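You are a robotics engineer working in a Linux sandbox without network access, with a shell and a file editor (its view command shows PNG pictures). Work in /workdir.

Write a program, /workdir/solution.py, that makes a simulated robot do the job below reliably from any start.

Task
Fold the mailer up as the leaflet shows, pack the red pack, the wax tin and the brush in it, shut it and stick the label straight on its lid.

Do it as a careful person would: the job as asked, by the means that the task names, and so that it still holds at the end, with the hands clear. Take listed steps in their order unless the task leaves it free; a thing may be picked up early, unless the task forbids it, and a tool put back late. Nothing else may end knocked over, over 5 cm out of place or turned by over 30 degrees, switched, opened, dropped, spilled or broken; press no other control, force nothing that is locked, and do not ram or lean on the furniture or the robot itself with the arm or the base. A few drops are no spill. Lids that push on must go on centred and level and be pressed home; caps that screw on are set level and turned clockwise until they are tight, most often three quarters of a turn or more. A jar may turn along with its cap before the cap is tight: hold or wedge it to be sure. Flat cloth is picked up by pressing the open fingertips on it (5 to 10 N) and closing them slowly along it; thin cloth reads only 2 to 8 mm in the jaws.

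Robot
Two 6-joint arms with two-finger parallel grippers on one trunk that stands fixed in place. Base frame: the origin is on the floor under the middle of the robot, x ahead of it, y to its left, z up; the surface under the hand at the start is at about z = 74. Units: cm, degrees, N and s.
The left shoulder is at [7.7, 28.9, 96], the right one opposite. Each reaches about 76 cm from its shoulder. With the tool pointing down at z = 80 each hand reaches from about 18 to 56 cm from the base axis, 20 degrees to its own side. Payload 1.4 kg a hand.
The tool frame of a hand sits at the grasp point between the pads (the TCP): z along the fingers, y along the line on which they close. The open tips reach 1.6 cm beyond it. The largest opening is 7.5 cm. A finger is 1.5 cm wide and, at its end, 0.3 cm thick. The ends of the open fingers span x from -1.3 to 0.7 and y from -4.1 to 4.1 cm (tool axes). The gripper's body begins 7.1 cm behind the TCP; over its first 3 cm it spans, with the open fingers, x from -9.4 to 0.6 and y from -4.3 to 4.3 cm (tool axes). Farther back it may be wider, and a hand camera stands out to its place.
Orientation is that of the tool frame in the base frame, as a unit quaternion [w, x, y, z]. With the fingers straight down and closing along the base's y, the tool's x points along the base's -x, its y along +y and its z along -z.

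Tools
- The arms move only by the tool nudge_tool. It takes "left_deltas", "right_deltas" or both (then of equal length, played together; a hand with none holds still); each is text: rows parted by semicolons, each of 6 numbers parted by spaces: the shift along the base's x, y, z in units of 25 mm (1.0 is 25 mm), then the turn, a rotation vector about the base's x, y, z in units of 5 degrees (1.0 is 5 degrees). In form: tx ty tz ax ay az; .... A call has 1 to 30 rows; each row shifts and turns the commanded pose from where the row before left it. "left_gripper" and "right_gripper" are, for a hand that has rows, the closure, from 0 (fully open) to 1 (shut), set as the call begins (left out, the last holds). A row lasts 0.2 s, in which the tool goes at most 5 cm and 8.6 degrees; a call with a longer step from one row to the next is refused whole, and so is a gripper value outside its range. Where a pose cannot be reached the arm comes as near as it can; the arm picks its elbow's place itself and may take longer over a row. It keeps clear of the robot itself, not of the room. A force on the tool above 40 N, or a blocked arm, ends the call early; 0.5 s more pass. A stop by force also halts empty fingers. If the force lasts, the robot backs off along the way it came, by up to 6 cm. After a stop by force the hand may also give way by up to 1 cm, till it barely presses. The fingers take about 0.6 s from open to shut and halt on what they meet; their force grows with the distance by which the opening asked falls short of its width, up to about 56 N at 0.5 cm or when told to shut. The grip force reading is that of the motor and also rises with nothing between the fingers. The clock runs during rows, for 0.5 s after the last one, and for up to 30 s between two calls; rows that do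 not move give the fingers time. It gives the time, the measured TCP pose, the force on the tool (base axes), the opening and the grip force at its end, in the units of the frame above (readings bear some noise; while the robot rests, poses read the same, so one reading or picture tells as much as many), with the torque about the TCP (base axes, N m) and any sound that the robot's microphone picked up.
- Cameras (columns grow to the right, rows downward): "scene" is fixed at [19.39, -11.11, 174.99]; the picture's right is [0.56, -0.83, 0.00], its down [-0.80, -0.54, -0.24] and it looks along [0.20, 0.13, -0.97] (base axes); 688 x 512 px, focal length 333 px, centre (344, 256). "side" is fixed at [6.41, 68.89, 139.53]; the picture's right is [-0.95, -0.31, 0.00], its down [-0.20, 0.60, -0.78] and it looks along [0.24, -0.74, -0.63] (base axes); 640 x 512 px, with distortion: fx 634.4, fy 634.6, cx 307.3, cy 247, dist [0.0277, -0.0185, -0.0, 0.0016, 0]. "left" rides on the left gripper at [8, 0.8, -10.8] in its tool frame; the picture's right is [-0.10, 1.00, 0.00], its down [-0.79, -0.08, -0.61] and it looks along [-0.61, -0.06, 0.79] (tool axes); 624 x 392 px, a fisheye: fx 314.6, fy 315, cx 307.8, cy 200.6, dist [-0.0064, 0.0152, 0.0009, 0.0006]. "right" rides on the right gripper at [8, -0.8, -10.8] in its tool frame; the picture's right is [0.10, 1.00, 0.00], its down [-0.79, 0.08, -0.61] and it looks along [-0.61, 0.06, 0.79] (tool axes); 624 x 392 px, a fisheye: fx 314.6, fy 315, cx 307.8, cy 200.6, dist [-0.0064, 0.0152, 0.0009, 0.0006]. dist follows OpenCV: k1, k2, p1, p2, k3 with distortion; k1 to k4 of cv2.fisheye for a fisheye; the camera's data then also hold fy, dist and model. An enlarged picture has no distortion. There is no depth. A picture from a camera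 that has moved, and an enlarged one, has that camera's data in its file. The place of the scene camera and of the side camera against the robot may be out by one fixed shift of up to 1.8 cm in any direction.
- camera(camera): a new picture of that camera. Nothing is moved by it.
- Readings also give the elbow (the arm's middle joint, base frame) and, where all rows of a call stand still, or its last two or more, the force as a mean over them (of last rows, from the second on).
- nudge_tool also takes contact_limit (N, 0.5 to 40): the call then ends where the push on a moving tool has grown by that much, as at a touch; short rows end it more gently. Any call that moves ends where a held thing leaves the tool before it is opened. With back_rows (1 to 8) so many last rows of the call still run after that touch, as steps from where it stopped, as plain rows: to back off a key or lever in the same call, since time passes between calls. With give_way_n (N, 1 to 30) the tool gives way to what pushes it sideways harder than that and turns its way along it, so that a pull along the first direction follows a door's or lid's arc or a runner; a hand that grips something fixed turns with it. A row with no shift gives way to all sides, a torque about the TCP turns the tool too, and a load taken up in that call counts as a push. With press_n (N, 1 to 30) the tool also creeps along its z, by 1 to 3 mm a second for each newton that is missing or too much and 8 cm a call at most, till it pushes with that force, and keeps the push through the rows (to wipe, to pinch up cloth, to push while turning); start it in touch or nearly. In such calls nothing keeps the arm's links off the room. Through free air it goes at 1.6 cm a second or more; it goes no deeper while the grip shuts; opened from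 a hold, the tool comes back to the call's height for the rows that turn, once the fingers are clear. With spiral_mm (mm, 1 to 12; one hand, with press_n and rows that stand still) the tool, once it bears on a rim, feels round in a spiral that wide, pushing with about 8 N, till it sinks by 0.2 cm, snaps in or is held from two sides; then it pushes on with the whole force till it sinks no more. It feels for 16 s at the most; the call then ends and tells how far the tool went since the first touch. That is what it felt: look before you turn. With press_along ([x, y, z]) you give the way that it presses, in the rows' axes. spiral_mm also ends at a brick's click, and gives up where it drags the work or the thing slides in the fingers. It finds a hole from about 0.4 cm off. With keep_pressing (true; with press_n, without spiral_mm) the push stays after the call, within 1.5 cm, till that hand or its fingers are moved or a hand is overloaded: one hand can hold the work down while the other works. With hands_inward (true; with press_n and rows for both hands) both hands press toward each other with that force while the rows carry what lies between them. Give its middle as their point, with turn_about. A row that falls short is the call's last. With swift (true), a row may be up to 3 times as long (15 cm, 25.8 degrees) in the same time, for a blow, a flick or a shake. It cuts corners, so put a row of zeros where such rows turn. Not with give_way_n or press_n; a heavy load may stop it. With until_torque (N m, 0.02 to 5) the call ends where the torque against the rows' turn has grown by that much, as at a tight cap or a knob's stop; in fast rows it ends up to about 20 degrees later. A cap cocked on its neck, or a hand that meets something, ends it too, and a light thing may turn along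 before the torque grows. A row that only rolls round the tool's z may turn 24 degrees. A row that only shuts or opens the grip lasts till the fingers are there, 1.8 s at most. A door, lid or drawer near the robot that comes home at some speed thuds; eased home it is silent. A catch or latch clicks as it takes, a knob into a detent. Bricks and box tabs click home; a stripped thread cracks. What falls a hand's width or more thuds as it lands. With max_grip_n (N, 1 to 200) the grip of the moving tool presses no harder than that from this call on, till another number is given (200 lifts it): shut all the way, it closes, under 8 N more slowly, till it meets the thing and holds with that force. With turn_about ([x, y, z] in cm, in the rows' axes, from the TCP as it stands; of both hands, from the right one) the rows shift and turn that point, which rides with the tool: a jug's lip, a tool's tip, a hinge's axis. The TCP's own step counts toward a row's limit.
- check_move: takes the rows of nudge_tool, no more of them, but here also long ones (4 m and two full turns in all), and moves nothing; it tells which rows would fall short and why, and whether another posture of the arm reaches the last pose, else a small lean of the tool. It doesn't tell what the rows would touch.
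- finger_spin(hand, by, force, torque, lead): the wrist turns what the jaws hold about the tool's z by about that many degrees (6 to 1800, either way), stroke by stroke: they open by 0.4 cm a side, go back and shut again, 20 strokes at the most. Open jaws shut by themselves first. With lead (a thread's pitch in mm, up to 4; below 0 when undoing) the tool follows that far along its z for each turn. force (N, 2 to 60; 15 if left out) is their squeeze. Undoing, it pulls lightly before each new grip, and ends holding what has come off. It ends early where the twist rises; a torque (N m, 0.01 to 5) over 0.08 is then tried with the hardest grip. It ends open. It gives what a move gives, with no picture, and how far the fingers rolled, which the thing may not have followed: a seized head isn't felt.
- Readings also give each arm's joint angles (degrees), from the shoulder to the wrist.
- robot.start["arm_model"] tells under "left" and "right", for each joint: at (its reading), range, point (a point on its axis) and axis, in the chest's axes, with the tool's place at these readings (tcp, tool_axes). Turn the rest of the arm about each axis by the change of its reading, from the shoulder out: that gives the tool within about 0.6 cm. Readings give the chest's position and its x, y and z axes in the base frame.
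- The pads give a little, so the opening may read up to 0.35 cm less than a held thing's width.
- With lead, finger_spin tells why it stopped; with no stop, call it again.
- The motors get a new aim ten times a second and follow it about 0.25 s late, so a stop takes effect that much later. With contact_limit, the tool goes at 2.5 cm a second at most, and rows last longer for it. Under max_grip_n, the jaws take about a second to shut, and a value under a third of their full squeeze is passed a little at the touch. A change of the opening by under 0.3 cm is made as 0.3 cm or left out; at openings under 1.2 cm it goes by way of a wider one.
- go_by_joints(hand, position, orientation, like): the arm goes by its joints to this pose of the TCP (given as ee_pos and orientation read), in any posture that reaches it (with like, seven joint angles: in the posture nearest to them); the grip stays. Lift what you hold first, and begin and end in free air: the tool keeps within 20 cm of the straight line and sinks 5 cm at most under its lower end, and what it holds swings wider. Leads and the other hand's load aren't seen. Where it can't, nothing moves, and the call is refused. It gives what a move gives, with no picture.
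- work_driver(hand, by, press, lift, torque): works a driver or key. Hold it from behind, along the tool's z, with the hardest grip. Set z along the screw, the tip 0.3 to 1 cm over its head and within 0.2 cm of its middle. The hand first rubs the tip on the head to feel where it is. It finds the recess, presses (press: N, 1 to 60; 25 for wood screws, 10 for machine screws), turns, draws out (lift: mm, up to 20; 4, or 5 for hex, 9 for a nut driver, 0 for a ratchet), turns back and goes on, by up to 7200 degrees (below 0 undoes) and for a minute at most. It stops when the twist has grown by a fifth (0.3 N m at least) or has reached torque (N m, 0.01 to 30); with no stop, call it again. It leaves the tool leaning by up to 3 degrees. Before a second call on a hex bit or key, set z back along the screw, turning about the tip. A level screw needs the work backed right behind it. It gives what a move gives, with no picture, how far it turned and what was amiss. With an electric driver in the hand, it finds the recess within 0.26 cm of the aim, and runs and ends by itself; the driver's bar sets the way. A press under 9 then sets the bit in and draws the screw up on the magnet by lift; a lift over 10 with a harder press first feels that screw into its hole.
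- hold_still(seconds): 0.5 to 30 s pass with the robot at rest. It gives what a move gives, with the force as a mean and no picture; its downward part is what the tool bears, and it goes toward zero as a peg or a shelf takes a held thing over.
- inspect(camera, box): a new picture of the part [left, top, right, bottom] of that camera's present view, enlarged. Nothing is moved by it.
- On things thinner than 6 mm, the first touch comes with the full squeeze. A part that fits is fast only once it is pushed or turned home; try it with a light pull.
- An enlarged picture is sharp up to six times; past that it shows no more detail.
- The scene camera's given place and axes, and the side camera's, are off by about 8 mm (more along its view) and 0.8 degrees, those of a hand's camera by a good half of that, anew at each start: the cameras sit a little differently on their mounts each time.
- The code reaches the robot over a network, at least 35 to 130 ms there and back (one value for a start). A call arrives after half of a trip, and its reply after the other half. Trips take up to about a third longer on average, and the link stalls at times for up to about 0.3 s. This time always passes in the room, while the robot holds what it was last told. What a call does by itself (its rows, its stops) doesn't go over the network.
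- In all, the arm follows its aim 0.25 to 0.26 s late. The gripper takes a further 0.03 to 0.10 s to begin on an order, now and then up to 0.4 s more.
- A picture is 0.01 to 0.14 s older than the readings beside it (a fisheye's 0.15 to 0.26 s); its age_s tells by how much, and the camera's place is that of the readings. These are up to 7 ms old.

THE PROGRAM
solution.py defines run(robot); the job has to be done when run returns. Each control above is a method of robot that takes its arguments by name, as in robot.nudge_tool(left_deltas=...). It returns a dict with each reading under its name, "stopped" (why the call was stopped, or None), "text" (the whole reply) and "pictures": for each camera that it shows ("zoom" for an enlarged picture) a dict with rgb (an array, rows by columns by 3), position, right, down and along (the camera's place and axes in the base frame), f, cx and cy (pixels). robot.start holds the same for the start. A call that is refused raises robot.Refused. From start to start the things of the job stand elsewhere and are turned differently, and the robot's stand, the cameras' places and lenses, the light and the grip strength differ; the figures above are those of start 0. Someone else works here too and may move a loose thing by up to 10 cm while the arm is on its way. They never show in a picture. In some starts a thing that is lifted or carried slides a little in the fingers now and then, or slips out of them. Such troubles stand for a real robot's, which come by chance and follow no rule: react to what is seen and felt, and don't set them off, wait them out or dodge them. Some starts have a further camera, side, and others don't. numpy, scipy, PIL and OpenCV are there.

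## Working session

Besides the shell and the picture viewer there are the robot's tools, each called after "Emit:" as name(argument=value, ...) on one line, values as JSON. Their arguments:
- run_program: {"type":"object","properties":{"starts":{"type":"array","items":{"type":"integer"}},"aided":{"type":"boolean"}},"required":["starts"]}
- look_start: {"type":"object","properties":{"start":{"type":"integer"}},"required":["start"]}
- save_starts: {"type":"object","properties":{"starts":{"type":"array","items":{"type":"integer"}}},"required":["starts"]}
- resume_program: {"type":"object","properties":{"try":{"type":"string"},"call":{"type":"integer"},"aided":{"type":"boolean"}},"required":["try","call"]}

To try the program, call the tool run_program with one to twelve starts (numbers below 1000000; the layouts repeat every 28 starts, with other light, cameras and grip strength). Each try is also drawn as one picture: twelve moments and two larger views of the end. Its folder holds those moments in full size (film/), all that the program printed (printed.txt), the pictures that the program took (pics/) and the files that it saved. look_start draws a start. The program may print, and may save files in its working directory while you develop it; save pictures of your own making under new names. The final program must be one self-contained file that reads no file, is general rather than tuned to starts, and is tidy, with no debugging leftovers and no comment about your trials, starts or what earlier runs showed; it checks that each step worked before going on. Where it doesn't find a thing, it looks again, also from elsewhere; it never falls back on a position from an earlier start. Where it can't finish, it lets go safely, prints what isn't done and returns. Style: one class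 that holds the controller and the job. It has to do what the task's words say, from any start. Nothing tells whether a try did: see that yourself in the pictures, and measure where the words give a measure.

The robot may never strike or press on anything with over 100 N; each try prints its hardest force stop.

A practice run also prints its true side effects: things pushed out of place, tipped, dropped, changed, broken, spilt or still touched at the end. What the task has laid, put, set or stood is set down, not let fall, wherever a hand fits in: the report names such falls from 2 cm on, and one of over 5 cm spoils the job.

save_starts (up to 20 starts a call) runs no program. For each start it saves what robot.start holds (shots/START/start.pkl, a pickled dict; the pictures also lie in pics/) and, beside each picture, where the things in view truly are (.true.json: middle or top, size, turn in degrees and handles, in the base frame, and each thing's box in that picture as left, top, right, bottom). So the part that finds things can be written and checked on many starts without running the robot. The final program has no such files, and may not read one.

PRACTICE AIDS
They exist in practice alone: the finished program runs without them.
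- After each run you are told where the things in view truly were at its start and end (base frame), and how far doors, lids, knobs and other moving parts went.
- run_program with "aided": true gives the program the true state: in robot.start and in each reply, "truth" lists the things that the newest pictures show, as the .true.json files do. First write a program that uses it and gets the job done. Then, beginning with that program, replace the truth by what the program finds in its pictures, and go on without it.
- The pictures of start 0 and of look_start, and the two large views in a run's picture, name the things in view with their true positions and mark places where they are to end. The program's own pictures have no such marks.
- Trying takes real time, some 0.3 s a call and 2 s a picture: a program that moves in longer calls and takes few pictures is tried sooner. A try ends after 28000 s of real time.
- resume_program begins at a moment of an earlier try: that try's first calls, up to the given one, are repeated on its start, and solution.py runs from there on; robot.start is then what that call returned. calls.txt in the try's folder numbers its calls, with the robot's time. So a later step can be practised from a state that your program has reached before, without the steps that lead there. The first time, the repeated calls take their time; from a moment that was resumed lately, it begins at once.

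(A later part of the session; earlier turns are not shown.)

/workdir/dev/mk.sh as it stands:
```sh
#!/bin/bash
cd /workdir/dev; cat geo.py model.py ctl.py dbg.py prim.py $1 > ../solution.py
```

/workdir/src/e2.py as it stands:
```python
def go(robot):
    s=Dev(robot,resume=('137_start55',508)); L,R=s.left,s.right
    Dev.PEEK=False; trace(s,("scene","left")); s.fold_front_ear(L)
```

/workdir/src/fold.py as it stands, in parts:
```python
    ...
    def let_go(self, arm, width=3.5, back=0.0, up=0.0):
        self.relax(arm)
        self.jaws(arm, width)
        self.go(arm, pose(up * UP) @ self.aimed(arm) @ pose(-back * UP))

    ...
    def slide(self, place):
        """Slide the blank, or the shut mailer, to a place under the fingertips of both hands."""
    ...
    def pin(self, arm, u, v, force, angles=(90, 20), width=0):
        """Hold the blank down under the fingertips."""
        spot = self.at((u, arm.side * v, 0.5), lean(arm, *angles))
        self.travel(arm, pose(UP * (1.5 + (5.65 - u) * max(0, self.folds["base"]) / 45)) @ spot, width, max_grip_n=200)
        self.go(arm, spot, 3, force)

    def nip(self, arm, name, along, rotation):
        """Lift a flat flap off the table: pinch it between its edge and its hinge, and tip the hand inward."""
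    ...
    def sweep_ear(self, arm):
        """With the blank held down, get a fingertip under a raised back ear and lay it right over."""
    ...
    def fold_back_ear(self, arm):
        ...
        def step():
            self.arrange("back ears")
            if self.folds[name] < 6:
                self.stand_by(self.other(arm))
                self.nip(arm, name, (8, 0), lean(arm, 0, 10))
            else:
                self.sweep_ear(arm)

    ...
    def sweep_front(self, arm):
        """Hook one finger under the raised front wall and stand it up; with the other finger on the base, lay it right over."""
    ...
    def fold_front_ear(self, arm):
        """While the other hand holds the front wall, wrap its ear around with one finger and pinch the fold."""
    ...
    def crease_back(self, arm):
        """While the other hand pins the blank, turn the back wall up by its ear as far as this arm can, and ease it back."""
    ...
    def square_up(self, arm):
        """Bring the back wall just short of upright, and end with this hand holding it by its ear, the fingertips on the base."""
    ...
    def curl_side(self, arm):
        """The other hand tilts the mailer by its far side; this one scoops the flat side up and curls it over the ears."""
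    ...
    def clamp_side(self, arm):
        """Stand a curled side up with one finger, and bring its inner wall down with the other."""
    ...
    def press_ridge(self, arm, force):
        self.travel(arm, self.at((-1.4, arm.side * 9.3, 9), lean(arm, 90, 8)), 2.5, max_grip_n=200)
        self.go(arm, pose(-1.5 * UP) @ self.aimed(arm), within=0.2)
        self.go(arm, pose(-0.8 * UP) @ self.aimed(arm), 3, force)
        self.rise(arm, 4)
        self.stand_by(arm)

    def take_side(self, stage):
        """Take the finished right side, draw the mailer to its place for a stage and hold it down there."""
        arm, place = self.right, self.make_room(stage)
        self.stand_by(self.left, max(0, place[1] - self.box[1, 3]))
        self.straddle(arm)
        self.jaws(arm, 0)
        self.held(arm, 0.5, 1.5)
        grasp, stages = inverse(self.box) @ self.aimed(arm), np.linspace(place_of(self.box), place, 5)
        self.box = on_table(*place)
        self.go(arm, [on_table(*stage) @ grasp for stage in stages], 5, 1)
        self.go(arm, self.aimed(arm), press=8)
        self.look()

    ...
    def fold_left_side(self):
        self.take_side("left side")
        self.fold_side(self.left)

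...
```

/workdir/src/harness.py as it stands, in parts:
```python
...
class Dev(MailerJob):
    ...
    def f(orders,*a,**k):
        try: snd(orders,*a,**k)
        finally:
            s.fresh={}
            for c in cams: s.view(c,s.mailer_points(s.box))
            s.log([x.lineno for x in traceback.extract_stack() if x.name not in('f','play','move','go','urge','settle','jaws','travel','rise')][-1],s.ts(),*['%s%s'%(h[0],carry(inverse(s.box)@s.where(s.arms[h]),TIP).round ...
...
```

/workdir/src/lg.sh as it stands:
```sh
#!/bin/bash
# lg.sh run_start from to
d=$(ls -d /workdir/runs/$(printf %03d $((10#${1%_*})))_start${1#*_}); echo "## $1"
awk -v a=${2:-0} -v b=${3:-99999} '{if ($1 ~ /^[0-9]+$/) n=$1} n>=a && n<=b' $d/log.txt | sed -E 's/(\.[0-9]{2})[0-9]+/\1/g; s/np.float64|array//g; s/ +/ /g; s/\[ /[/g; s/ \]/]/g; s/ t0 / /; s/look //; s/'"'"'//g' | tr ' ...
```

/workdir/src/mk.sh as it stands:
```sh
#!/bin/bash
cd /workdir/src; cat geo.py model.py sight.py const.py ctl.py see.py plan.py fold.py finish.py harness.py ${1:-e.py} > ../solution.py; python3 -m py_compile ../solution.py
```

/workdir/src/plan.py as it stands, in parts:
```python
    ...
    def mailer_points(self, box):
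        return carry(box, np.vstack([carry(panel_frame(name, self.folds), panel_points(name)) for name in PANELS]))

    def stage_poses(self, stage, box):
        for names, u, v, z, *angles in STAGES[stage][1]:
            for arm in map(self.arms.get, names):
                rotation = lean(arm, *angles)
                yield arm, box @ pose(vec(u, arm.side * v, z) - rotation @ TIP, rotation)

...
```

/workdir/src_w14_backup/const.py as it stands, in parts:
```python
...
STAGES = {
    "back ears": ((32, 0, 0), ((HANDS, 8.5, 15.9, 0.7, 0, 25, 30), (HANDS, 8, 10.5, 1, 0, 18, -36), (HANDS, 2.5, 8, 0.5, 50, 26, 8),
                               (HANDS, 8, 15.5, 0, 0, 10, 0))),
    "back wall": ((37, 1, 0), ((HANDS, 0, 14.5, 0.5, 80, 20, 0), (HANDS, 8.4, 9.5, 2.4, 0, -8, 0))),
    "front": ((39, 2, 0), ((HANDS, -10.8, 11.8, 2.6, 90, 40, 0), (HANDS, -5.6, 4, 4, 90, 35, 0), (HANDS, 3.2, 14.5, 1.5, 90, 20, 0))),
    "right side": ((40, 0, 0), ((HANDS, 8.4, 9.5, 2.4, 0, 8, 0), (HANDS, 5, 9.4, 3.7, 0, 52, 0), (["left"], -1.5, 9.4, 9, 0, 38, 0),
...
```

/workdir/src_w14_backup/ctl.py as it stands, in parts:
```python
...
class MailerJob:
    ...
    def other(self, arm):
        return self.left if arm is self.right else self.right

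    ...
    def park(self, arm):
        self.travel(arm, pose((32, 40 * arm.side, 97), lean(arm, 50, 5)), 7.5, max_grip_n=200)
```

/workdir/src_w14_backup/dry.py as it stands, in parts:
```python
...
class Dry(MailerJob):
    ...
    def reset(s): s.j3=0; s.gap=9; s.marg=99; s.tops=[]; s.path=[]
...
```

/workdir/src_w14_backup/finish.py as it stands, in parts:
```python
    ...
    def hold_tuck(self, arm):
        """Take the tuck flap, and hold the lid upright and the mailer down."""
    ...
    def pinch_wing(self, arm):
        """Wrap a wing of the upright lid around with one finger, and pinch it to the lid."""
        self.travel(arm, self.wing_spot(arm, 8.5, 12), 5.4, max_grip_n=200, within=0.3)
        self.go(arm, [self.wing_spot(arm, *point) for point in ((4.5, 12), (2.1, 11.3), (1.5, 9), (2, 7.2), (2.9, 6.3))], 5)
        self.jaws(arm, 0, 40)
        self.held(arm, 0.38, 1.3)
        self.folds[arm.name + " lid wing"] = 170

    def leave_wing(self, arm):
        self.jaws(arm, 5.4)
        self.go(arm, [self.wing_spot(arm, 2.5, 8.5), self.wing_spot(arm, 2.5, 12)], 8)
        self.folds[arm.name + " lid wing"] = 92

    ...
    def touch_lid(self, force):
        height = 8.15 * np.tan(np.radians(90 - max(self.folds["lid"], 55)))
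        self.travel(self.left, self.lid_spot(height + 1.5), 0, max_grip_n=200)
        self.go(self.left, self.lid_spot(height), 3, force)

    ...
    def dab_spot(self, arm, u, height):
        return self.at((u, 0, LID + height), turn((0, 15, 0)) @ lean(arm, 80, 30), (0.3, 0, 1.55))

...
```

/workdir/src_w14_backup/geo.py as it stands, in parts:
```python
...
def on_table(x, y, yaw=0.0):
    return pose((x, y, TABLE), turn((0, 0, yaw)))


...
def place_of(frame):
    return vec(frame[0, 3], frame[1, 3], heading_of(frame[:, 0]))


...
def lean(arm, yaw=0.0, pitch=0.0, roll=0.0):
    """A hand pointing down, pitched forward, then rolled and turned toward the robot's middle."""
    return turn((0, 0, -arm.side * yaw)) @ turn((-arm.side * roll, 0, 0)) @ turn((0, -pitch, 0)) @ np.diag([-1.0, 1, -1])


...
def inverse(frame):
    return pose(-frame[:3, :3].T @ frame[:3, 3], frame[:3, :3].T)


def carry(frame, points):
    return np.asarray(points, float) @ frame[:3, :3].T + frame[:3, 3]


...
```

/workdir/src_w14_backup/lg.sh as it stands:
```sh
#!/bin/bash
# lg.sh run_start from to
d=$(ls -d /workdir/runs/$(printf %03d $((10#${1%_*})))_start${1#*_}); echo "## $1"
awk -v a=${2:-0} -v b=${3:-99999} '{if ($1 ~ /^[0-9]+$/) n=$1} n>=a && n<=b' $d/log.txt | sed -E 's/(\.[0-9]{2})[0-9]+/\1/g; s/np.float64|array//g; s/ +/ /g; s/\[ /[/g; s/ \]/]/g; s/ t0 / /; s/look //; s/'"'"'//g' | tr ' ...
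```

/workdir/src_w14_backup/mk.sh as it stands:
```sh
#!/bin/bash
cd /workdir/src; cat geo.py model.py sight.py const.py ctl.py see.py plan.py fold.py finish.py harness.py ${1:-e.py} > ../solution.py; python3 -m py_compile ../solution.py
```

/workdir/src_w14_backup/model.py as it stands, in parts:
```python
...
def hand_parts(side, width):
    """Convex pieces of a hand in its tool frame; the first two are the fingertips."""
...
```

Emit:
resume_program(try="137_start55", call=508, aided=true)

```text
start 55: the program ran to its end; ended at 927 s after 48 calls; force stops 0; side effects: none; picture: runs/138_start55/film.png
truly, at the start (base frame, cm): mailer middle [22.6, -0.6, 74.1], turned -102.0 degrees; red pack middle [35.1, -27.8, 74.8], turned -4.0 degrees; mailer inside top [23.0, -0.7, 74.3], turned -102.0 degrees; wax tin middle [53.1, -28.6, 74.8], turned 108.0 degrees; brush middle [49.2, -19.1, 74.9], turned 30.0 degrees; label middle [40.6, 26.7, 81.5], turned -72.0 degrees; mailer right lid wing middle [37.5, -14.9, 74.1], turned to 0.0 degrees (shut 90.0, open 0.0); mailer left outer wall middle [25.2, 12.2, 74.1], turned to -0.0 degrees (shut 90.0, open 0.0); mailer back wall middle [31.2, -2.3, 74.1], turned to -0.0 degrees (shut 90.0, open 0.0); mailer left back ear middle [33.5, 9.4, 74.1], turned to 0.0 degrees (shut 90.0, open 0.0); mailer right back ear middle [28.7, -14.1, 74.1], turned to 0.0 degrees (shut 90.0, open 0.0); mailer left wall top middle [25.9, 15.6, 74.1], turned to 0.0 degrees (shut 90.0, open 0.0); mailer front wall middle [14.0, 1.2, 74.1], turned to 0.0 degrees (shut 90.0, open 0.0); mailer left front ear middle [16.5, 12.9, 74.1], turned to -0.0 degrees (shut 90.0, open 0.0); mailer left inner wall middle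 [26.6, 18.9, 74.1], turned to 0.0 degrees (shut 90.0, open 0.0); mailer left lid wing middle [41.9, 6.7, 74.1], turned to 0.0 degrees (shut 90.0, open 0.0)
truly, at the end (base frame, cm): mailer middle [44.7, -2.6, 74.2], turned -94.0 degrees; red pack middle [61.2, -35.9, 74.8], turned -96.0 degrees; mailer inside top [45.1, -2.6, 74.3], turned -94.0 degrees; wax tin middle [65.1, -45.9, 74.8], turned 107.0 degrees; brush middle [53.0, -45.9, 74.9], turned 72.0 degrees; label middle [37.8, 24.7, 81.1], turned -73.0 degrees; mailer left front ear middle [42.0, 8.0, 77.3], turned to 70.0 degrees (shut 90.0, open 0.0); mailer right front ear middle [37.7, -14.1, 77.1], turned to -11.0 degrees (shut 90.0, open 0.0); mailer front wall middle [39.0, -2.2, 77.3], turned to 88.0 degrees (shut 90.0, open 0.0); mailer left outer wall middle [45.6, 10.4, 74.2], turned to -0.1 degrees (shut 90.0, open 0.0); mailer left wall top middle [45.8, 13.9, 74.2], turned to 0.3 degrees (shut 90.0, open 0.0); mailer left inner wall middle [46.0, 17.3, 74.2], turned to 0.0 degrees (shut 90.0, open 0.0); mailer left back ear middle [52.2, 6.5, 77.9], turned to 87.7 degrees (shut 90.0, open 0.0); mailer right outer wall middle [43.8, -15.6, 74.2], turned to 0.1 degrees (shut 90.0, open 0.0); mailer right back ear middle [50.9, -12.4, 77.9], turned to 93.2 degrees (shut 90.0, open 0.0); mailer right wall top middle [43.6, -19.0, 74.2], turned to 0.2 degrees (shut 90.0, open 0.0)
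truly, parts that move: mailer right lid wing turns from 90 (shut) to 0 (open) degrees: 0 at the start, -0.1 to 0 on the way, 0 at the end; mailer left outer wall turns from 90 (shut) to 0 (open) degrees: -0 at the start, -0.3 to 0.3 on the way, -0.1 at the end; mailer back wall turns from 90 (shut) to 0 (open) degrees: -0 at the start, -0 to 83.5 on the way, 32 at the end; mailer left back ear turns from 90 (shut) to 0 (open) degrees: 0 at the start, -0.1 to 172 on the way, 87.7 at the end; mailer right back ear turns from 90 (shut) to 0 (open) degrees: 0 at the start, 0 to 170.5 on the way, 93.2 at the end; mailer left wall top turns from 90 (shut) to 0 (open) degrees: 0 at the start, 0 to 0.3 on the way, 0.3 at the end; mailer front wall turns from 90 (shut) to 0 (open) degrees: 0 at the start, 0 to 148.5 on the way, 88 at the end; mailer left front ear turns from 90 (shut) to 0 (open) degrees: -0 at the start, -31.6 to 120.8 on the way, 70 at the end
{'go_by_joints': 2.7, 'nudge_tool': 71.6, 'inspect': 10.9, 'camera': 13.3} 2
```

```bash
cd /workdir/src; ./lg.sh 138_55
```

```text
## 138_55
512 1495 [42.9 -2.6 -3.9] l[-10.7 12.4 9.6]|516 1496 [42.9 -2.6 -3.9] r[-6.6 -5.1 9.1]|519 1497 [42.9 -2.6 -3.9] r[-6. -5.1 3.2]|522 1498 [43. -2.6 -3.9] FW=83 r[-6. -5.2 3.2]|522 held right 0.23|525 1500 [43. -2.6 -3.9] r[-6. -5.2 3.1]|528 1501 [43. -2.6 -3.9] l[-10.9 12.5 2.1]|531 1502 [43.2 -2.9 -4.9] LFE=108 l[-7.7 9.4 1.2]|534 1503 [42.5 -2.6 -0.9] FW=85 LFE=121 l[-7.1 9.4 1.1]|537 1503 [42.5 -2.6 -0.9] l[-7.1 9.4 1.1]|537 held left 0.49|540 1506 [42.9 -3. -2.9] LFE=106 l[-7.3 9. 1.1]|543 1507 [42.9 -2.9 -2.9] LFE=70 l[-5.3 11.5 9.7]|546 1508 [43.5 -2.6 -3.9] FW=93 r[-5. -5.2 3.1]|550 1303 [43.5 -2.6 -3.9] FW=88 r[-4.9 -5.2 3.2]|553 1304 [43.5 -2.6 -3.9] r[-5. -5.2 11.3]|556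 [43.5 -2.6 -3.9] LFE?95/70|
```

```bash
cd /workdir/src; cat > t25.py <<'E'
from dry import *
import dry
def fresh(stage,**F):
    s=Dry(11,True); s.box=on_table(*STAGES[stage][0]); s.folds.update({k.replace('_',' '):v for k,v in F.items()})
    s.anchor=lambda a:setattr(a,"adrift",False); s.prepare_front=lambda:0; s.make_room=lambda st:place_of(s.box); s.stand_by=lambda *a:0
    s.park(s.left); s.park(s.right); s.reset(); return s
def env(P):
    P=P[P[:,2]<8.5]; return np.array([P[np.abs(P[:,0]-u)<=2.01,1].max(initial=0) for u in U]).round().astype(int)
def dense(side,T,w):
    o=[]
    for p in hand_parts(side,round(w,1)):
        q=p.points; o.append((q[:,None,None]*np.linspace(0,1,6)[:,None]+q[None,:,None]*np.linspace(1,0,6)[:,None]).reshape(-1,3))
    return carry(T,np.vstack(o))
U=np.arange(-20,25,4); print('u   ',U)
E=dict(left_back_ear=90,right_back_ear=90); W=dict(E,front_wall=88,left_front_ear=90,right_front_ear=90)
RS=dict(W,back_wall=88,right_outer_wall=90,right_wall_top=81,right_inner_wall=99); AL=dict(RS,left_outer_wall=90,left_wall_top=81,left_inner_wall=99)
def tr(f):
    try: f()
    except Trouble as e: print('  T',e)
jobs={
'back ears':({},lambda s:[(s.nip(a,a.name+' back ear',(8,0),lean(a,0,10)),s.sweep_ear(a)) for a in s.arms.values()]),
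'back wall':(E,lambda s:[(s.pin(s.other(a),0,14.5,6,(80,20)),s.crease_back(a),s.folds.update({'back wall':0})) for a in s.arms.values()]),
'front':(E,lambda s:[(s.nip(a,'front wall',(0,6.5*a.side),lean(a,90,18)),tr(lambda:s.sweep_front(a)),s.fold_front_ear(a)) for a in s.arms.values()]),
'right side':(W,lambda s:(s.square_up(s.left),s.curl_side(s.right),s.let_go(s.left,3.5,3,5))),
'left side':(RS,lambda s:(s.take_side('left side'),s.curl_side(s.left),s.clamp_side(s.left),s.press_ridge(s.left,5))),
'lid':(AL,lambda s:(s.pinch_wing(s.left),s.leave_wing(s.left),s.hold_tuck(s.left))),
'tuck':(dict(AL,lid=90,tuck_flap=90,left_lid_wing=95,right_lid_wing=95),lambda s:(s.touch_lid(3),s.go(s.left,s.dab_spot(s.left,3,0)))),
}
for st,(F,job) in jobs.items():
    s=fresh(st,**F); M=s.mailer_points(np.eye(4)); job(s)
    a=env(np.vstack([dense(1,inverse(s.box)@T,w) for h,T,w,q in s.path if h=='left']))
    b=env(np.vstack([M]+[dense(1,T,2) for arm,T in s.stage_poses(st,np.eye(4)) if arm.side>0]))
    s.reset(); s.urge=lambda *a:0; s.folds=fresh(st,**F).folds; tr(lambda:s.slide(place_of(s.box)))
    c=env(np.vstack([dense(1,inverse(s.box)@T,w) for h,T,w,q in s.path if h=='left']))
    print(st,'\n real ',a,'\n check',b,'\n slide',c)
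E
./mk.sh; python3 t25.py
```

```text
u    [-20 -16 -12  -8  -4   0   4   8  12  16  20  24]
back ears 
 real  [ 0  0  0 23 23 13 25 25 25 19  0  0] 
 check [ 0  0 15 23 23 23 25 25 25 19 14  9] 
 slide [ 0  0  0 27 29 19 20 15  0  0  0  0]
back wall 
 real  [ 0  0 12 12 28 29 19 13 13 14 14  0] 
 check [ 0  0 15 15 28 29 23 13 13 14 14  9] 
 slide [ 0  0  0 27 29 19 20 15  0  0  0  0]
front 
 real  [15 18 30 30 30 25 25 19  0  0  0  0] 
 check [ 0 18 30 30 23 23 23 18 12 14 14  9] 
 slide [ 0  0  0 27 29 19 20 15  0  0  0  0]
right side 
 real  [ 0 13 13 15 15 15 13 13 13 13  0  0] 
 check [ 0  0 12 12 23 23 23 13 12 14 14  9] 
 slide [ 0  0  0 27 29 19 20 15  0  0  0  0]
left side 
 real  [ 0 10 34  0 36 36 37 37  0  0  0  0] 
 check [ 0  0 34 34 36 36 36 37  0  0  0  0] 
 slide [ 0  0  0 27 29 19 20 15  0  0  0  0]
lid 
 real  [0 0 0 0 0 0 0 0 0 0 0 0] 
 check [ 0  0  0  0 10 10 12  0  0  0  0  0] 
 slide [ 0  0  0 27 29 19 20 15  0  0  0  0]
tuck 
 real  [0 0 0 0 3 3 2 0 0 0 0 0] 
 check [ 0  0  0  0 10 10 10  0  0  0  0  0] 
 slide [ 0  0  0  0  0 10  0  0  0  0  0  0]
```

```bash
cd /workdir/src && ls && wc -l *.py | tail -40 && cat const.py
```

```text
const.py
ctl.py
dry.py
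e.py
e1.py
e2.py
e3.py
ed.py
final.sh
finish.py
fold.py
geo.py
harness.py
lg.sh
lib.py
mk.sh
model.py
off.py
p_.py
plan.py
r.sh
see.py
sight.py
t10.py
t11.py
t12.py
t13.py
t14.py
t15.py
t16.py
t17.py
t18.py
t19.py
t2.py
t20.py
t21.py
t22.py
t23.py
t24.py
t25.py
t3.py
t4.py
t5.py
t6.py
t7.py
t8.py
t9.py
tr.sh
v1.py
v2.py
    12 e3.py
     8 ed.py
   312 finish.py
   459 fold.py
   188 geo.py
    87 harness.py
    20 lib.py
   157 model.py
     6 off.py
    26 p_.py
   147 plan.py
   166 see.py
   307 sight.py
    15 t10.py
     5 t11.py
     6 t12.py
    11 t13.py
    10 t14.py
    12 t15.py
    13 t16.py
    12 t17.py
    12 t18.py
     9 t19.py
     4 t2.py
    31 t20.py
    21 t21.py
    14 t22.py
    22 t23.py
    11 t24.py
    35 t25.py
    13 t3.py
    18 t4.py
    14 t5.py
    28 t6.py
     8 t7.py
    20 t8.py
    20 t9.py
    11 v1.py
     7 v2.py
  2630 total


# Where each hand looks at the blank from: ahead, outward and above its middle, then yaw, pitch and roll.
STUDY_POSES = ((0, 10, 20, 0, 0, 0), (0, 6, 15, 40, 5, 0), (2, 8, 15, 90, 5, 0), (8, 4, 13, 100, 15, 10),
               (0, 10, 13, 90, 30, 0), (-4, 14, 13, 90, 46, 0), (-4, 4, 12, 60, 25, -15), (-4, 0, 12, 20, 15, 15),
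               (-1, 6, 12, 0, 30, 0), (-1, 16, 12, 0, 15, 38), (0, 8, 13, 0, 26, 22), (4, 10, 13, -20, 8, 10))
# Where each hand looks over the table from: x, distance to its own side, yaw.
SURVEY_POSES = ((32, 42, 70), (46, 38, 0), (48, 22, 70), (34, 22, 70), (40, 8, 0))
# For each stage: the best place for the mailer, and the hardest hand poses as hands, u, v outward, z, yaw, pitch, roll.
STAGES = {
    "back ears": ((32, 0, 0), ((HANDS, 8.5, 15.9, 0.7, 0, 25, 30), (HANDS, 8, 10.5, 1, 0, 18, -36), (HANDS, 2.5, 8, 0.5, 50, 26, 8),
                               (HANDS, 8, 15.5, 0, 0, 10, 0))),
    "back wall": ((37, 1, 0), ((HANDS, 0, 14.5, 0.5, 80, 20, 0), (HANDS, 8.4, 9.5, 2.4, 0, -8, 0))),
    "front": ((39, 2, 0), ((HANDS, -10.8, 11.8, 2.6, 90, 40, 0), (HANDS, -5.6, 4, 4, 90, 35, 0), (HANDS, 3.2, 14.5, 1.5, 90, 20, 0))),
    "right side": ((40, 0, 0), ((HANDS, 8.4, 9.5, 2.4, 0, 8, 0), (HANDS, 5, 9.4, 3.7, 0, 52, 0), (["left"], -1.5, 9.4, 9, 0, 38, 0),
                                (["right"], 0, 24.5, 1.2, 0, 10, 42), (["right"], -2.3, 19, 7, 0, 16, 35))),
    "left side": ((39, -3, 0), ((["left"], 0, 24.5, 1.2, 0, 10, 42), (["left"], -2.3, 10, 2.6, 0, 18, 0), (["left"], -2.3, 19, 7, 0, 16, 35),
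                                (["left"], 0, 4.4, 5, 0, 30, 18), (["right"], 0, 9.4, 4, 0, 30, 0))),
    "lid": ((38, -4, 0), ((HANDS, 5.65, 4.5, 25, 90, 35, 0), (["left"], 10, 12, 11.8, 90, 54, 0),
                          (["right"], 10, 12, 11.8, 90, 68, 0))),
    "tuck": ((41, -4, 13), ((["right"], 0.4, 6.3, 7.8, 90, 66, -77), (["left"], -1, 1.5, 7.5, 90, 36, -10))),
}
PITCHES = (-42, -33, -23, -12, -4, 5, 14, 23, 32, 42, 50)
# How steeply a hand may dip to take the label, and how far it then opens.
LABEL_DIPS = {40: 4, 50: 4, 60: 4, 68: 5.4, 75: 7.5}
```

```bash
cd /workdir/src && cat plan.py
```

```text
    # Making room, and packing

    def mailer_points(self, box):
        return carry(box, np.vstack([carry(panel_frame(name, self.folds), panel_points(name)) for name in PANELS]))

    def stage_poses(self, stage, box):
        for names, u, v, z, *angles in STAGES[stage][1]:
            for arm in map(self.arms.get, names):
                rotation = lean(arm, *angles)
                yield arm, box @ pose(vec(u, arm.side * v, z) - rotation @ TIP, rotation)

    def choose_place(self, stage):
        """The least cost and its place for the mailer at a stage: clear of what must stay, and in easy reach of both arms."""
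        fixed = np.vstack([carry(self.things["label feeder"], solid_points("label feeder")), CHEST]
                          + [carry(self.things["leaflet"], solid_points("leaflet") + (0, side, 0)) for side in (-20, 20)])
        tree, card, best = KDTree(fixed), self.mailer_points(np.eye(4))[::3], (np.inf, None)
        places = np.vstack([place_of(self.box), block(np.arange(27, 44), np.arange(-26, 13), np.arange(-20, 31, 10))])
        costs = (places - STAGES[stage][0]) ** 2 @ vec(0.15, 0.04, 0.015)
        costs[0] -= 2
        for index in np.argsort(costs):
            cost, box = costs[index], on_table(*places[index])
            if cost >= best[0]:
                break
            poses = list(self.stage_poses(stage, box))
            margin = 1.8 if index else 0.3
            if tree.query(carry(box, card), distance_upper_bound=2)[0].min() < margin:
                continue
            if any(clearance(arm.side, tool, 2, fixed) < 0.7 * margin for arm, tool in poses):
                continue
            for arm, tool in poses:
                angles = self.postures(arm, tool, 0.15) if cost < best[0] else None
                cost += np.inf if angles is None else 0.04 * max(0, angles[2] - 144) ** 2
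            if cost < best[0]:
                best = cost, places[index]
        return best

    def make_room(self, stage):
        """Choose the mailer's place for a stage and set aside the items that would be in the way."""
        _, place = self.choose_place(stage)
        if place is None:
            raise Trouble("there is no room to work on the %s" % stage)
        swept = [self.mailer_points(on_table(*stop)) for stop in np.linspace(place_of(self.box), place, 6)]
        swept = np.vstack(swept + [hand_corners(arm.side, tool, 4) for arm, tool in self.stage_poses(stage, on_table(*place))])
        tree = KDTree(swept[swept[:, 2] < TABLE + 4, :2])
        ahead = [name for name in ITEMS if name in self.things and tree.query(carry(self.things[name], SOLIDS[name])[:, :2])[0].min() < 1.8]
        for name in sorted(ahead, key=lambda name: self.things[name][0, 3]):
            self.carry_item(name, lambda: self.spare_places(name, swept))
        return place

    def spare_places(self, name, taken):
        """Free places on the table for an item, the handiest first."""
        taken = np.vstack([taken] + [carry(frame, solid_points(other)) for other, frame in self.things.items() if other != name])
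        spots = GRID[::4, ::4][ndimage.minimum_filter(self.bare, 17)[::4, ::4]][:, :2]
        spots = spots[KDTree(taken[:, :2]).query(spots)[0] > 7.5]
        spots = sorted(spots, key=lambda spot: np.hypot(*(spot - (53, -36))))
        return [on_table(*spot, heading_of(spot - self.right.points[0, :2])) for spot in spots[:30] + spots[30:210:6]]

    def choose_grasp(self, name, targets, pitches):
        """A hold on an item with which the right arm can take it up and set it on one of the targets."""
        arm, frame = self.right, self.things[name]
        width, obstacles = min(7.5, 2 * SOLIDS[name][:, 1].max() + 2.8), self.obstacles(arm, name)
        for shift, skew in product((0, 1.7, -1.7), (0, 18, -18)) if pitches is PITCHES else [(0, 0)]:
            options = []
            for spin, pitch, roll in block(skew + np.arange(0, 360, 30 if name == "wax tin" else 180), pitches, (0, -12, 12)):
                rotation = lean(arm, 0, pitch, roll)
                grasp = tip_at((0, 0, 0), rotation, (-0.25, 0, 1.1))
                grasp[2, 3] += 0.1 - carry(grasp, block((-1, 0.5), (-width / 2, width / 2), 1.6))[:, 2].min()
                tool = frame @ pose((shift, 0, 0), turn((0, 0, spin))) @ grasp
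                gap = clearance(arm.side, tool, width, CHEST)
                angles = self.postures(arm, tool, 0.08) if gap > 0.8 else None
                if angles is not None and room(arm, angles, width, obstacles[obstacles[:, 0] > 16]) > 0:
                    options.append((abs(roll) + abs(pitch - 30) / 5 + abs(angles[5]) / 20 + max(0, angles[2] - 135) + 15 / gap, tool, grasp))
            for _, tool, grasp in sorted(options, key=lambda option: option[0])[:6]:
                for target in targets:
                    if self.postures(arm, target @ grasp, 0.08) is not None:
                        return tool, target, grasp, width
        return None

    def packed(self, name):
        return self.folds["left outer wall"] > 80 and np.all(np.abs(inverse(self.box) @ self.things[name])[:2, 3] < (5, 8.5))

    def set_down(self, arm, tool, height=4.6, aside=0.0):
        """Lower a held item from a height; just above the floor it may shift `aside` to nudge its neighbour over."""
        shift = self.box[:3, 1] * aside
        self.travel(arm, pose(height * UP) @ tool, extra=0.4, within=0.2)
        self.go(arm, pose(UP) @ tool, 6)
        self.go(arm, [pose(0.7 * UP) @ tool, pose(shift + 0.7 * UP) @ tool, pose(shift + 0.1 * UP) @ tool], 3)

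    def carry_item(self, name, targets, pitches=PITCHES, height=4.6, aside=0.0):
        """Take an item up and set it down on one of `targets()`, by way of a spare place if no one hold suits both."""
        arm, size = self.right, 2 * SOLIDS[name][:, 1].max()
        for _ in range(8):
            self.locate(name)
            if self.packed(name):
                return
            direct = self.choose_grasp(name, targets(), pitches)
            plan = direct or self.choose_grasp(name, self.spare_places(name, self.mailer_points(self.box)), PITCHES)
            if plan is None:
                break
            tool, target, grasp, width = plan
            try:
                self.travel(arm, pose(UP) @ tool @ pose(-2.5 * UP), width, max_grip_n=200, within=0.2)
                if self.has_moved(name):
                    continue
                self.go(arm, pose(0.4 * UP) @ tool, 5, rest=0)
                self.go(arm, pose(-0.3 * UP) @ tool, 3, 3)
                self.log('table', (self.where(arm) - tool)[:3, 3].round(1))
                self.relax(arm)
                self.jaws(arm, 0, 14 if name == "red pack" else 28)
                self.held(arm, size - 0.7, size + 0.35)
                del self.things[name]
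                self.go(arm, pose(1.5 * UP) @ tool @ pose(-3.5 * UP), 8)
                if direct and pitches is not PITCHES:
                    with suppress(Trouble):
                        self.travel(arm, self.box @ pose((0, -19, 4.6)) @ grasp, extra=0.4)
                    self.held(arm, size - 0.9, size + 0.6)
                self.set_down(arm, target @ grasp, *((height, aside) if direct else ()))
                self.held(arm, size - 0.9, size + 0.6)
                self.things[name] = target
            except Trouble:
                direct = None
                if name not in self.things and arm.width > 1:
                    self.set_down(arm, tool)
            self.jaws(arm, arm.width + 1)
            self.rise(arm, height)
            if direct:
                return
        raise Trouble("the %s could not be moved" % name)

    def put_in(self, name, v, aside):
        self.stand_by(self.right)
        self.retry(partial(self.look, "lid"))
        self.park(self.left)
        self.carry_item(name, lambda: [self.box @ pose((0.3, v, CARD))], (32, 38), 8, aside)

    def pack(self):
        def draw_near():
            if not np.allclose(self.make_room("lid"), place_of(self.box)):
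                self.take_side("lid")
                self.let_go(self.right, 3.5, 3, 5)
                self.overlook()

        self.retry(draw_near)
        for name, v, aside in zip(ITEMS, (4.6, -1.8, -5.3), (0, 1.4, 0)):
            self.retry(partial(self.put_in, name, v, aside))
            del self.things[name]
```

```bash
cd /workdir/src && cat ctl.py
```

```text
class Trouble(Exception):
    """A step did not work out."""


class MailerJob:
    """Drives both arms; folds, packs, shuts and labels the mailer."""

    def __init__(self, robot):
        self.robot = robot
        self.reply = robot.start
        self.arms = {name: make_arm(robot.start, name) for name in HANDS}
        self.left, self.right = self.arms.values()
        for arm in self.arms.values():
            arm.command = read_pose(robot.start, arm.name)
            arm.trim = np.zeros(6)
            arm.push = np.zeros(3)
            arm.mount = inverse(arm.command) @ camera_pose(robot.start["pictures"][arm.name])
            arm.tips = None
            arm.adrift = False
        self.scene_error = np.eye(4)
        self.cameras = HANDS
        self.box = on_table(33, 0)
        self.folds = dict.fromkeys(PANELS, 0.0)
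        self.things = {}
        self.bare = None
        self.clicked = False
        self.nip_places = {name: cycle((-0.75, -1.0, -0.5)) for name in PANELS}
        self.scan_shifts = cycle(((0, 0, 0), (0, 0, 0), (0, 5, -4), (4, -4, -2), (-4, 0, -5)))
        self.take(robot.start)

    # Motion

    def take(self, reply):
        self.reply = reply
        self.clicked |= "click" in reply.get("text", "")
        for arm in self.arms.values():
            angles = np.array(reply[arm.name + "_joint angles"])[JOINTS]
            tool, places, axes = chain(arm, angles)
            slope = np.c_[np.radians(np.cross(axes, tool[:3, 3] - places)), axes].T
            miss = difference(read_pose(reply, arm.name), tool)
            arm.angles = angles + np.clip(np.linalg.lstsq(slope, miss, rcond=1e-3)[0], -0.06, 0.06)
            arm.width = reply[arm.name + "_gripper_width"]
        return reply

    def where(self, arm):
        return true_pose(arm, arm.angles, arm.way)

    def aimed(self, arm):
        return true_pose(arm, arm.aim, 0.0)

    def order(self, arm, aim, push):
        """The pose to command so that the arm comes to rest at `aim` and pushes with `push`."""
        tool, places, axes = chain(arm, aim)
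        friction = FRICTION * vec(1, 0.3 + 0.07 * weight_torques(arm, aim)[1], 1, 1, 1, 1)
        lead = DROOP + arm.trim + arm.way * (friction + PLAY)
        angles = aim + lead + np.cross(axes, tool[:3, 3] - places) @ push / 100 / GAIN
        return chain(arm, np.clip(angles, arm.limits[:, 0] - 0.5, arm.limits[:, 1] + 0.5))[0]

    def send(self, orders, rest=2, **options):
        """Play lists of commanded poses, one list for each hand named."""
        arms = [self.arms[name] for name in orders]
        ahead = list(zip(*(poses + poses[-1:] * rest for poses in orders.values())))
        while ahead:
            rows, done, last = [], [], [arm.command for arm in arms]
            for index, poses in enumerate(ahead):
                steps = np.array([difference(*pair) for pair in zip(poses, last)])
                parts = int(max(1, np.ceil(np.linalg.norm(steps.reshape(-1, 2, 3), axis=2) / vec(4.9, 8.4)).max()))
                if len(rows) + parts > 30:
                    break
                rows, done, last = rows + [steps / parts / np.repeat([2.5, 5], 3)] * parts, done + [index] * parts, poses
            text = {arm.name + "_deltas": ";".join(" ".join("%.5f" % x for x in row[i]) for row in rows) for i, arm in enumerate(arms)}
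            try:
                reply = self.take(self.robot.nudge_tool(**text, **options))
            except self.robot.Refused as refusal:
                reply = {**self.reply, "stopped": str(refusal)}
            short = [key + " " + str(reply[key]) for key in reply if "out of reach" in key]
            if short: self.log('SHORT', short[0][-90:])
            for arm in arms:
                arm.adrift |= bool(short)
            short = [text for text in short for cm, degrees in re.findall(r"by ([\d.]+) cm and ([\d.]+) deg", text)
                     if float(cm) > 1 or float(degrees) > 12]
            for arm, commanded in zip(arms, last):
                arm.command = read_pose(reply, arm.name) if reply["stopped"] or short else commanded
            if "left the tool" in (reply["stopped"] or ""):
                row = re.search(r"row (\d+)", reply["stopped"])
                ahead = ahead[done[int(row[1]) - 1 if row else -1]:]
            elif reply["stopped"] or short:
                for arm in arms:
                    arm.aim, arm.push, arm.trim, arm.adrift = arm.angles.copy(), np.zeros(3), np.zeros(6), True
                raise Trouble(reply["stopped"] or short[0])
            else:
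                ahead = ahead[done[-1] + 1:]

    def move(self, paths, speed=8.0, push=None, grip=None, within=None, **options):
        """Lead the real tools through lists of poses, all hands in step."""
        paths = {name: [self.aimed(self.arms[name])] + (list(p) if isinstance(p, list) else [p]) for name, p in paths.items()}
        tracks = {name: [] for name in paths}
        stages = max(map(len, paths.values())) - 1
        ramp = max(np.linalg.norm((push or {}).get(name, 0) - self.arms[name].push) for name in paths) / 2.0
        for k in range(stages):
            legs = {name: (p[min(k, len(p) - 1)], p[min(k + 1, len(p) - 1)]) for name, p in paths.items()}
            gaps = {name: difference(b, a) for name, (a, b) in legs.items()}
            count = int(max(1, ramp / stages, *(np.ceil(max(np.linalg.norm(g[:3]) / (0.2 * speed), np.linalg.norm(g[3:]) / min(7.5, 1.2 * speed)))
                                 for g in gaps.values())))
            for name in paths:
                tracks[name] += [shifted(legs[name][0], gaps[name] * (i + 1) / count) for i in range(count)]
        aims = {}
        for name, track in tracks.items():
            aims[name] = [self.arms[name].aim]
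            for goal in track:
                aim, miss = solve(self.arms[name], goal, aims[name][-1])
                if miss > 0.5:
                    raise Trouble("the %s arm cannot reach %s %s" % (name, goal[:3, 3].round(), aim.round()))
                aims[name].append(aim)
        self.play(aims, push, grip, within, **options)

    def play(self, aims, push=None, grip=None, within=None, **options):
        """Lead the arms through lists of joint angles."""
        orders = {}
        for name in aims:
            arm = self.arms[name]
            pushes = np.linspace(arm.push, (push or {}).get(name, np.zeros(3)), len(aims[name]))
            orders[name] = []
            for aim, arm.push in zip(aims[name][1:], pushes[1:]):
                way = np.clip(arm.way + (aim - arm.aim) / 0.1, -1, 1)
                arm.trim *= np.exp(-np.abs(aim - arm.aim) / 8 - np.abs(way - arm.way))
                arm.aim, arm.way = aim, way
                orders[name].append(self.order(arm, aim, arm.push))
            arm.adrift |= arm.push.any()
        options.update({name + "_gripper": float(np.clip(1 - width / 7.5, 0, 1)) for name, width in (grip or {}).items()})
        self.send(orders, **options)
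        if within:
            self.settle(list(aims), within)

    def settle(self, names, within):
        """In free air, correct the commands till the tools rest where they should."""
        for _ in range(3):
            orders = {}
            for name in names:
                arm = self.arms[name]
                if np.linalg.norm(difference(self.aimed(arm), self.where(arm))[:3]) > within:
                    miss = arm.aim + PLAY * arm.way - arm.angles
                    off = np.abs(miss) > vec(0.15, 0.2, 0.2, 0.35, 0.4, 0.8)
                    same = miss * arm.way > 0
                    arm.trim = np.where(off, np.where(same, arm.trim + 0.8 * miss, -0.1 * np.sign(miss)), arm.trim)
                    arm.way = np.where(off, np.sign(miss), arm.way)
                    orders[name] = [self.order(arm, arm.aim, arm.push)]
            if not orders:
                break
            self.send(orders)

    def urge(self, goals, most=16, axes=(0, 0, 1), rounds=6, **options):
        """Bring hands to poses against a resistance along the given axes, pushing harder where they fall short."""
        push = {name: self.arms[name].push for name in goals}
        for _ in range(rounds):
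            self.move(goals, 4, push, **options)
            misses = {name: (goal - self.where(self.arms[name]))[:3, 3] * axes for name, goal in goals.items()}
            push = {name: np.clip(push[name] + np.clip(2.6 * miss, -3, 3), -most, (most, most, 0)) for name, miss in misses.items()}
            if all(np.linalg.norm(push[name] - self.arms[name].push) < 0.9 for name in goals):
                break

    def postures(self, arm, goal, slack=0.4):
        """Joint angles that reach the goal, or None."""
        wrist = carry(goal, (-4.4, 0, -16.6)) - arm.points[0]
        seed = vec(np.degrees(np.arctan2(wrist[1], wrist[0])), 25, 100, 45, 90, 0)
        halfway = shifted(goal, difference(true_pose(arm, seed, 0.0), goal) / 2)
        angles, miss = solve(arm, goal, solve(arm, halfway, seed)[0])
        return angles if miss < slack else None

    def route(self, arm, goal, width, extra):
        """Joint angles along a way to the goal that keeps clear of everything known."""
        end = self.postures(arm, goal)
        if end is None:
            raise Trouble("the %s arm cannot reach %s" % (arm.name, goal[:3, 3].round()))
        obstacles = self.obstacles(arm)
        wide = max(arm.width, width or 0)
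        nodes = [arm.aim, end]
        ends = [(self.aimed(arm), room(arm, arm.aim, wide, obstacles)), (goal, room(arm, end, wide, obstacles))]

        def marks(angles):
            return carry(chain(arm, angles)[0], [(0, 0, 0), (10, 0, -12), (-9, 0, -8)])

        def free(a, b):
            count = int(max(np.abs(b - a) @ vec(0.7, 0.5, 0.5, 0.4, 0.3, 0.2) / 2.0, 2))
            for share in np.random.default_rng(0).permutation(np.arange(1, count + 1) / count):
                angles = a + (b - a) * share
                due = min(gap - 0.25 + 0.15 * np.linalg.norm(marks(angles) - marks(node), axis=1).min() for node, (_, gap) in zip(nodes, ends))
                if room(arm, angles, wide, obstacles) < min(2.0 + extra, due):
                    return False
            return True

        known, rng = {}, np.random.default_rng(1)
        for attempt in range(6):
            for node, (frame, _) in zip(nodes[:2], ends):
                steps = [np.r_[UP * rise - back * frame[:3, 2], 0, 0, 0] for rise, back in ((6, 0), (14, 0), (24, 0), (0, 7), (8, 8))]
                if attempt > 1:
                    steps = rng.normal((-2, 6 * arm.side, 12, 0, -10, 0), (7, 10, 8, 15, 15, 25), (8, 6))
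                nodes += [solve(arm, shifted(frame, step), node)[0] for step in steps if attempt]
            flat = np.array([marks(node).ravel() for node in nodes])
            cost = cdist(flat, flat) + 0.1 * cdist(nodes, nodes) + 5
            while True:
                for (i, j), passable in known.items():
                    cost[i, j] = cost[j, i] = cost[i, j] * passable
                before = dijkstra(cost, indices=1, return_predecessors=True)[1]
                if before[0] < 0:
                    break
                route = [0]
                while route[-1] != 1:
                    route.append(before[route[-1]])
                legs = list(zip(route, route[1:]))
                if all(known[leg] if leg in known else known.setdefault(leg, free(nodes[leg[0]], nodes[leg[1]])) for leg in legs):
                    aims = [arm.aim]
                    for i, j in legs:
                        count = int(max(np.linalg.norm(marks(nodes[i]) - marks(nodes[j]), axis=1).max() / 2.6, np.abs(nodes[i] - nodes[j]).max() / 7)) + 1
                        aims += [*np.linspace(nodes[i], nodes[j], count + 1)[1:], nodes[j]]
                    return aims
        raise Trouble("no clear way for the %s arm to %s" % (arm.name, goal[:3, 3].round()))

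    def anchor(self, arm):
        """Name the commanded pose outright, as it is in doubt after a push or a move that fell short."""
        command = self.order(arm, arm.aim, np.zeros(3))
        x, y, z, w = Rotation.from_matrix(command[:3, :3]).as_quat().tolist()
        with suppress(self.robot.Refused):
            self.take(self.robot.go_by_joints(hand=arm.name, position=command[:3, 3].tolist(), orientation=[w, x, y, z],
                                              like=list(self.reply[arm.name + "_joint angles"])))
            arm.command, arm.push, arm.adrift = command, np.zeros(3), False

    def relax(self, arm):
        """End a push, and leave the hand where it is."""
        arm.aim, arm.push, arm.adrift = arm.angles - PLAY * arm.way, np.zeros(3), True
        self.anchor(arm)
        if arm.adrift:
            self.go(arm, self.aimed(arm), rest=0)

    def travel(self, arm, goal, grip=None, extra=0.0, **options):
        for attempt in range(3):
            if arm.adrift or np.linalg.norm((self.where(arm) - self.aimed(arm))[:3, 3]) > 1.3:
                self.anchor(arm)
            aims = self.route(arm, goal, grip, extra + attempt)
            try:
                return self.play({arm.name: aims}, grip=None if grip is None else {arm.name: grip}, **options)
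            except Trouble:
                if attempt == 2:
                    raise

    def obstacles(self, arm, but=None):
        other = self.other(arm)
        found = [balls(block((15.5, 13, 10, 7, 4), np.arange(-42, 42, 2), (80.2, 82.7, 85.2)), 2),
                 balls(block(6, (-30, 30), (88, 92, 96)), 7.5), arm_balls(other, other.angles), hand_balls(self.where(other))]
        if "label feeder" not in self.things:
            found.append(balls(block(np.arange(20, 60, 4), np.arange(-40, 56, 4), TABLE + 3), 4.7))
        found.append(balls(self.mailer_points(self.box), CARD / 2))
        return np.vstack(found + [balls(carry(frame, solid_points(name)), 0.3) for name, frame in self.things.items() if name != but])

    def other(self, arm):
        return self.left if arm is self.right else self.right

    def at(self, point, rotation, tip=TIP):
        return self.box @ tip_at(point, rotation, tip)

    def go(self, arm, path, speed=12, press=None, grip=None, **options):
        """Move one hand; `press` is a downward force, or a force in the mailer's frame."""
        push = None if press is None else {arm.name: -UP * press if np.isscalar(press) else self.box[:3, :3] @ press}
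        self.move({arm.name: path}, speed, push, None if grip is None else {arm.name: grip}, **options)

    def jaws(self, arm, width, force=200):
        """Set the opening; under a force limit the fingers are slow, so wait till they stand."""
        for rest in (4, 5, 4, 4):
            before = arm.width
            self.move({arm.name: self.aimed(arm)}, push={arm.name: arm.push}, grip={arm.name: width}, max_grip_n=force, rest=rest)
            if force == 200 or arm.width < width + 0.35 or before - arm.width < 0.9:
                break

    def rise(self, arm, height):
        if arm.push.any():
            self.go(arm, pose(0.7 * UP) @ self.where(arm), speed=3, rest=0)
        self.go(arm, pose(height * UP) @ self.aimed(arm))

    def park(self, arm):
        self.travel(arm, pose((32, 40 * arm.side, 97), lean(arm, 50, 5)), 7.5, max_grip_n=200)
```

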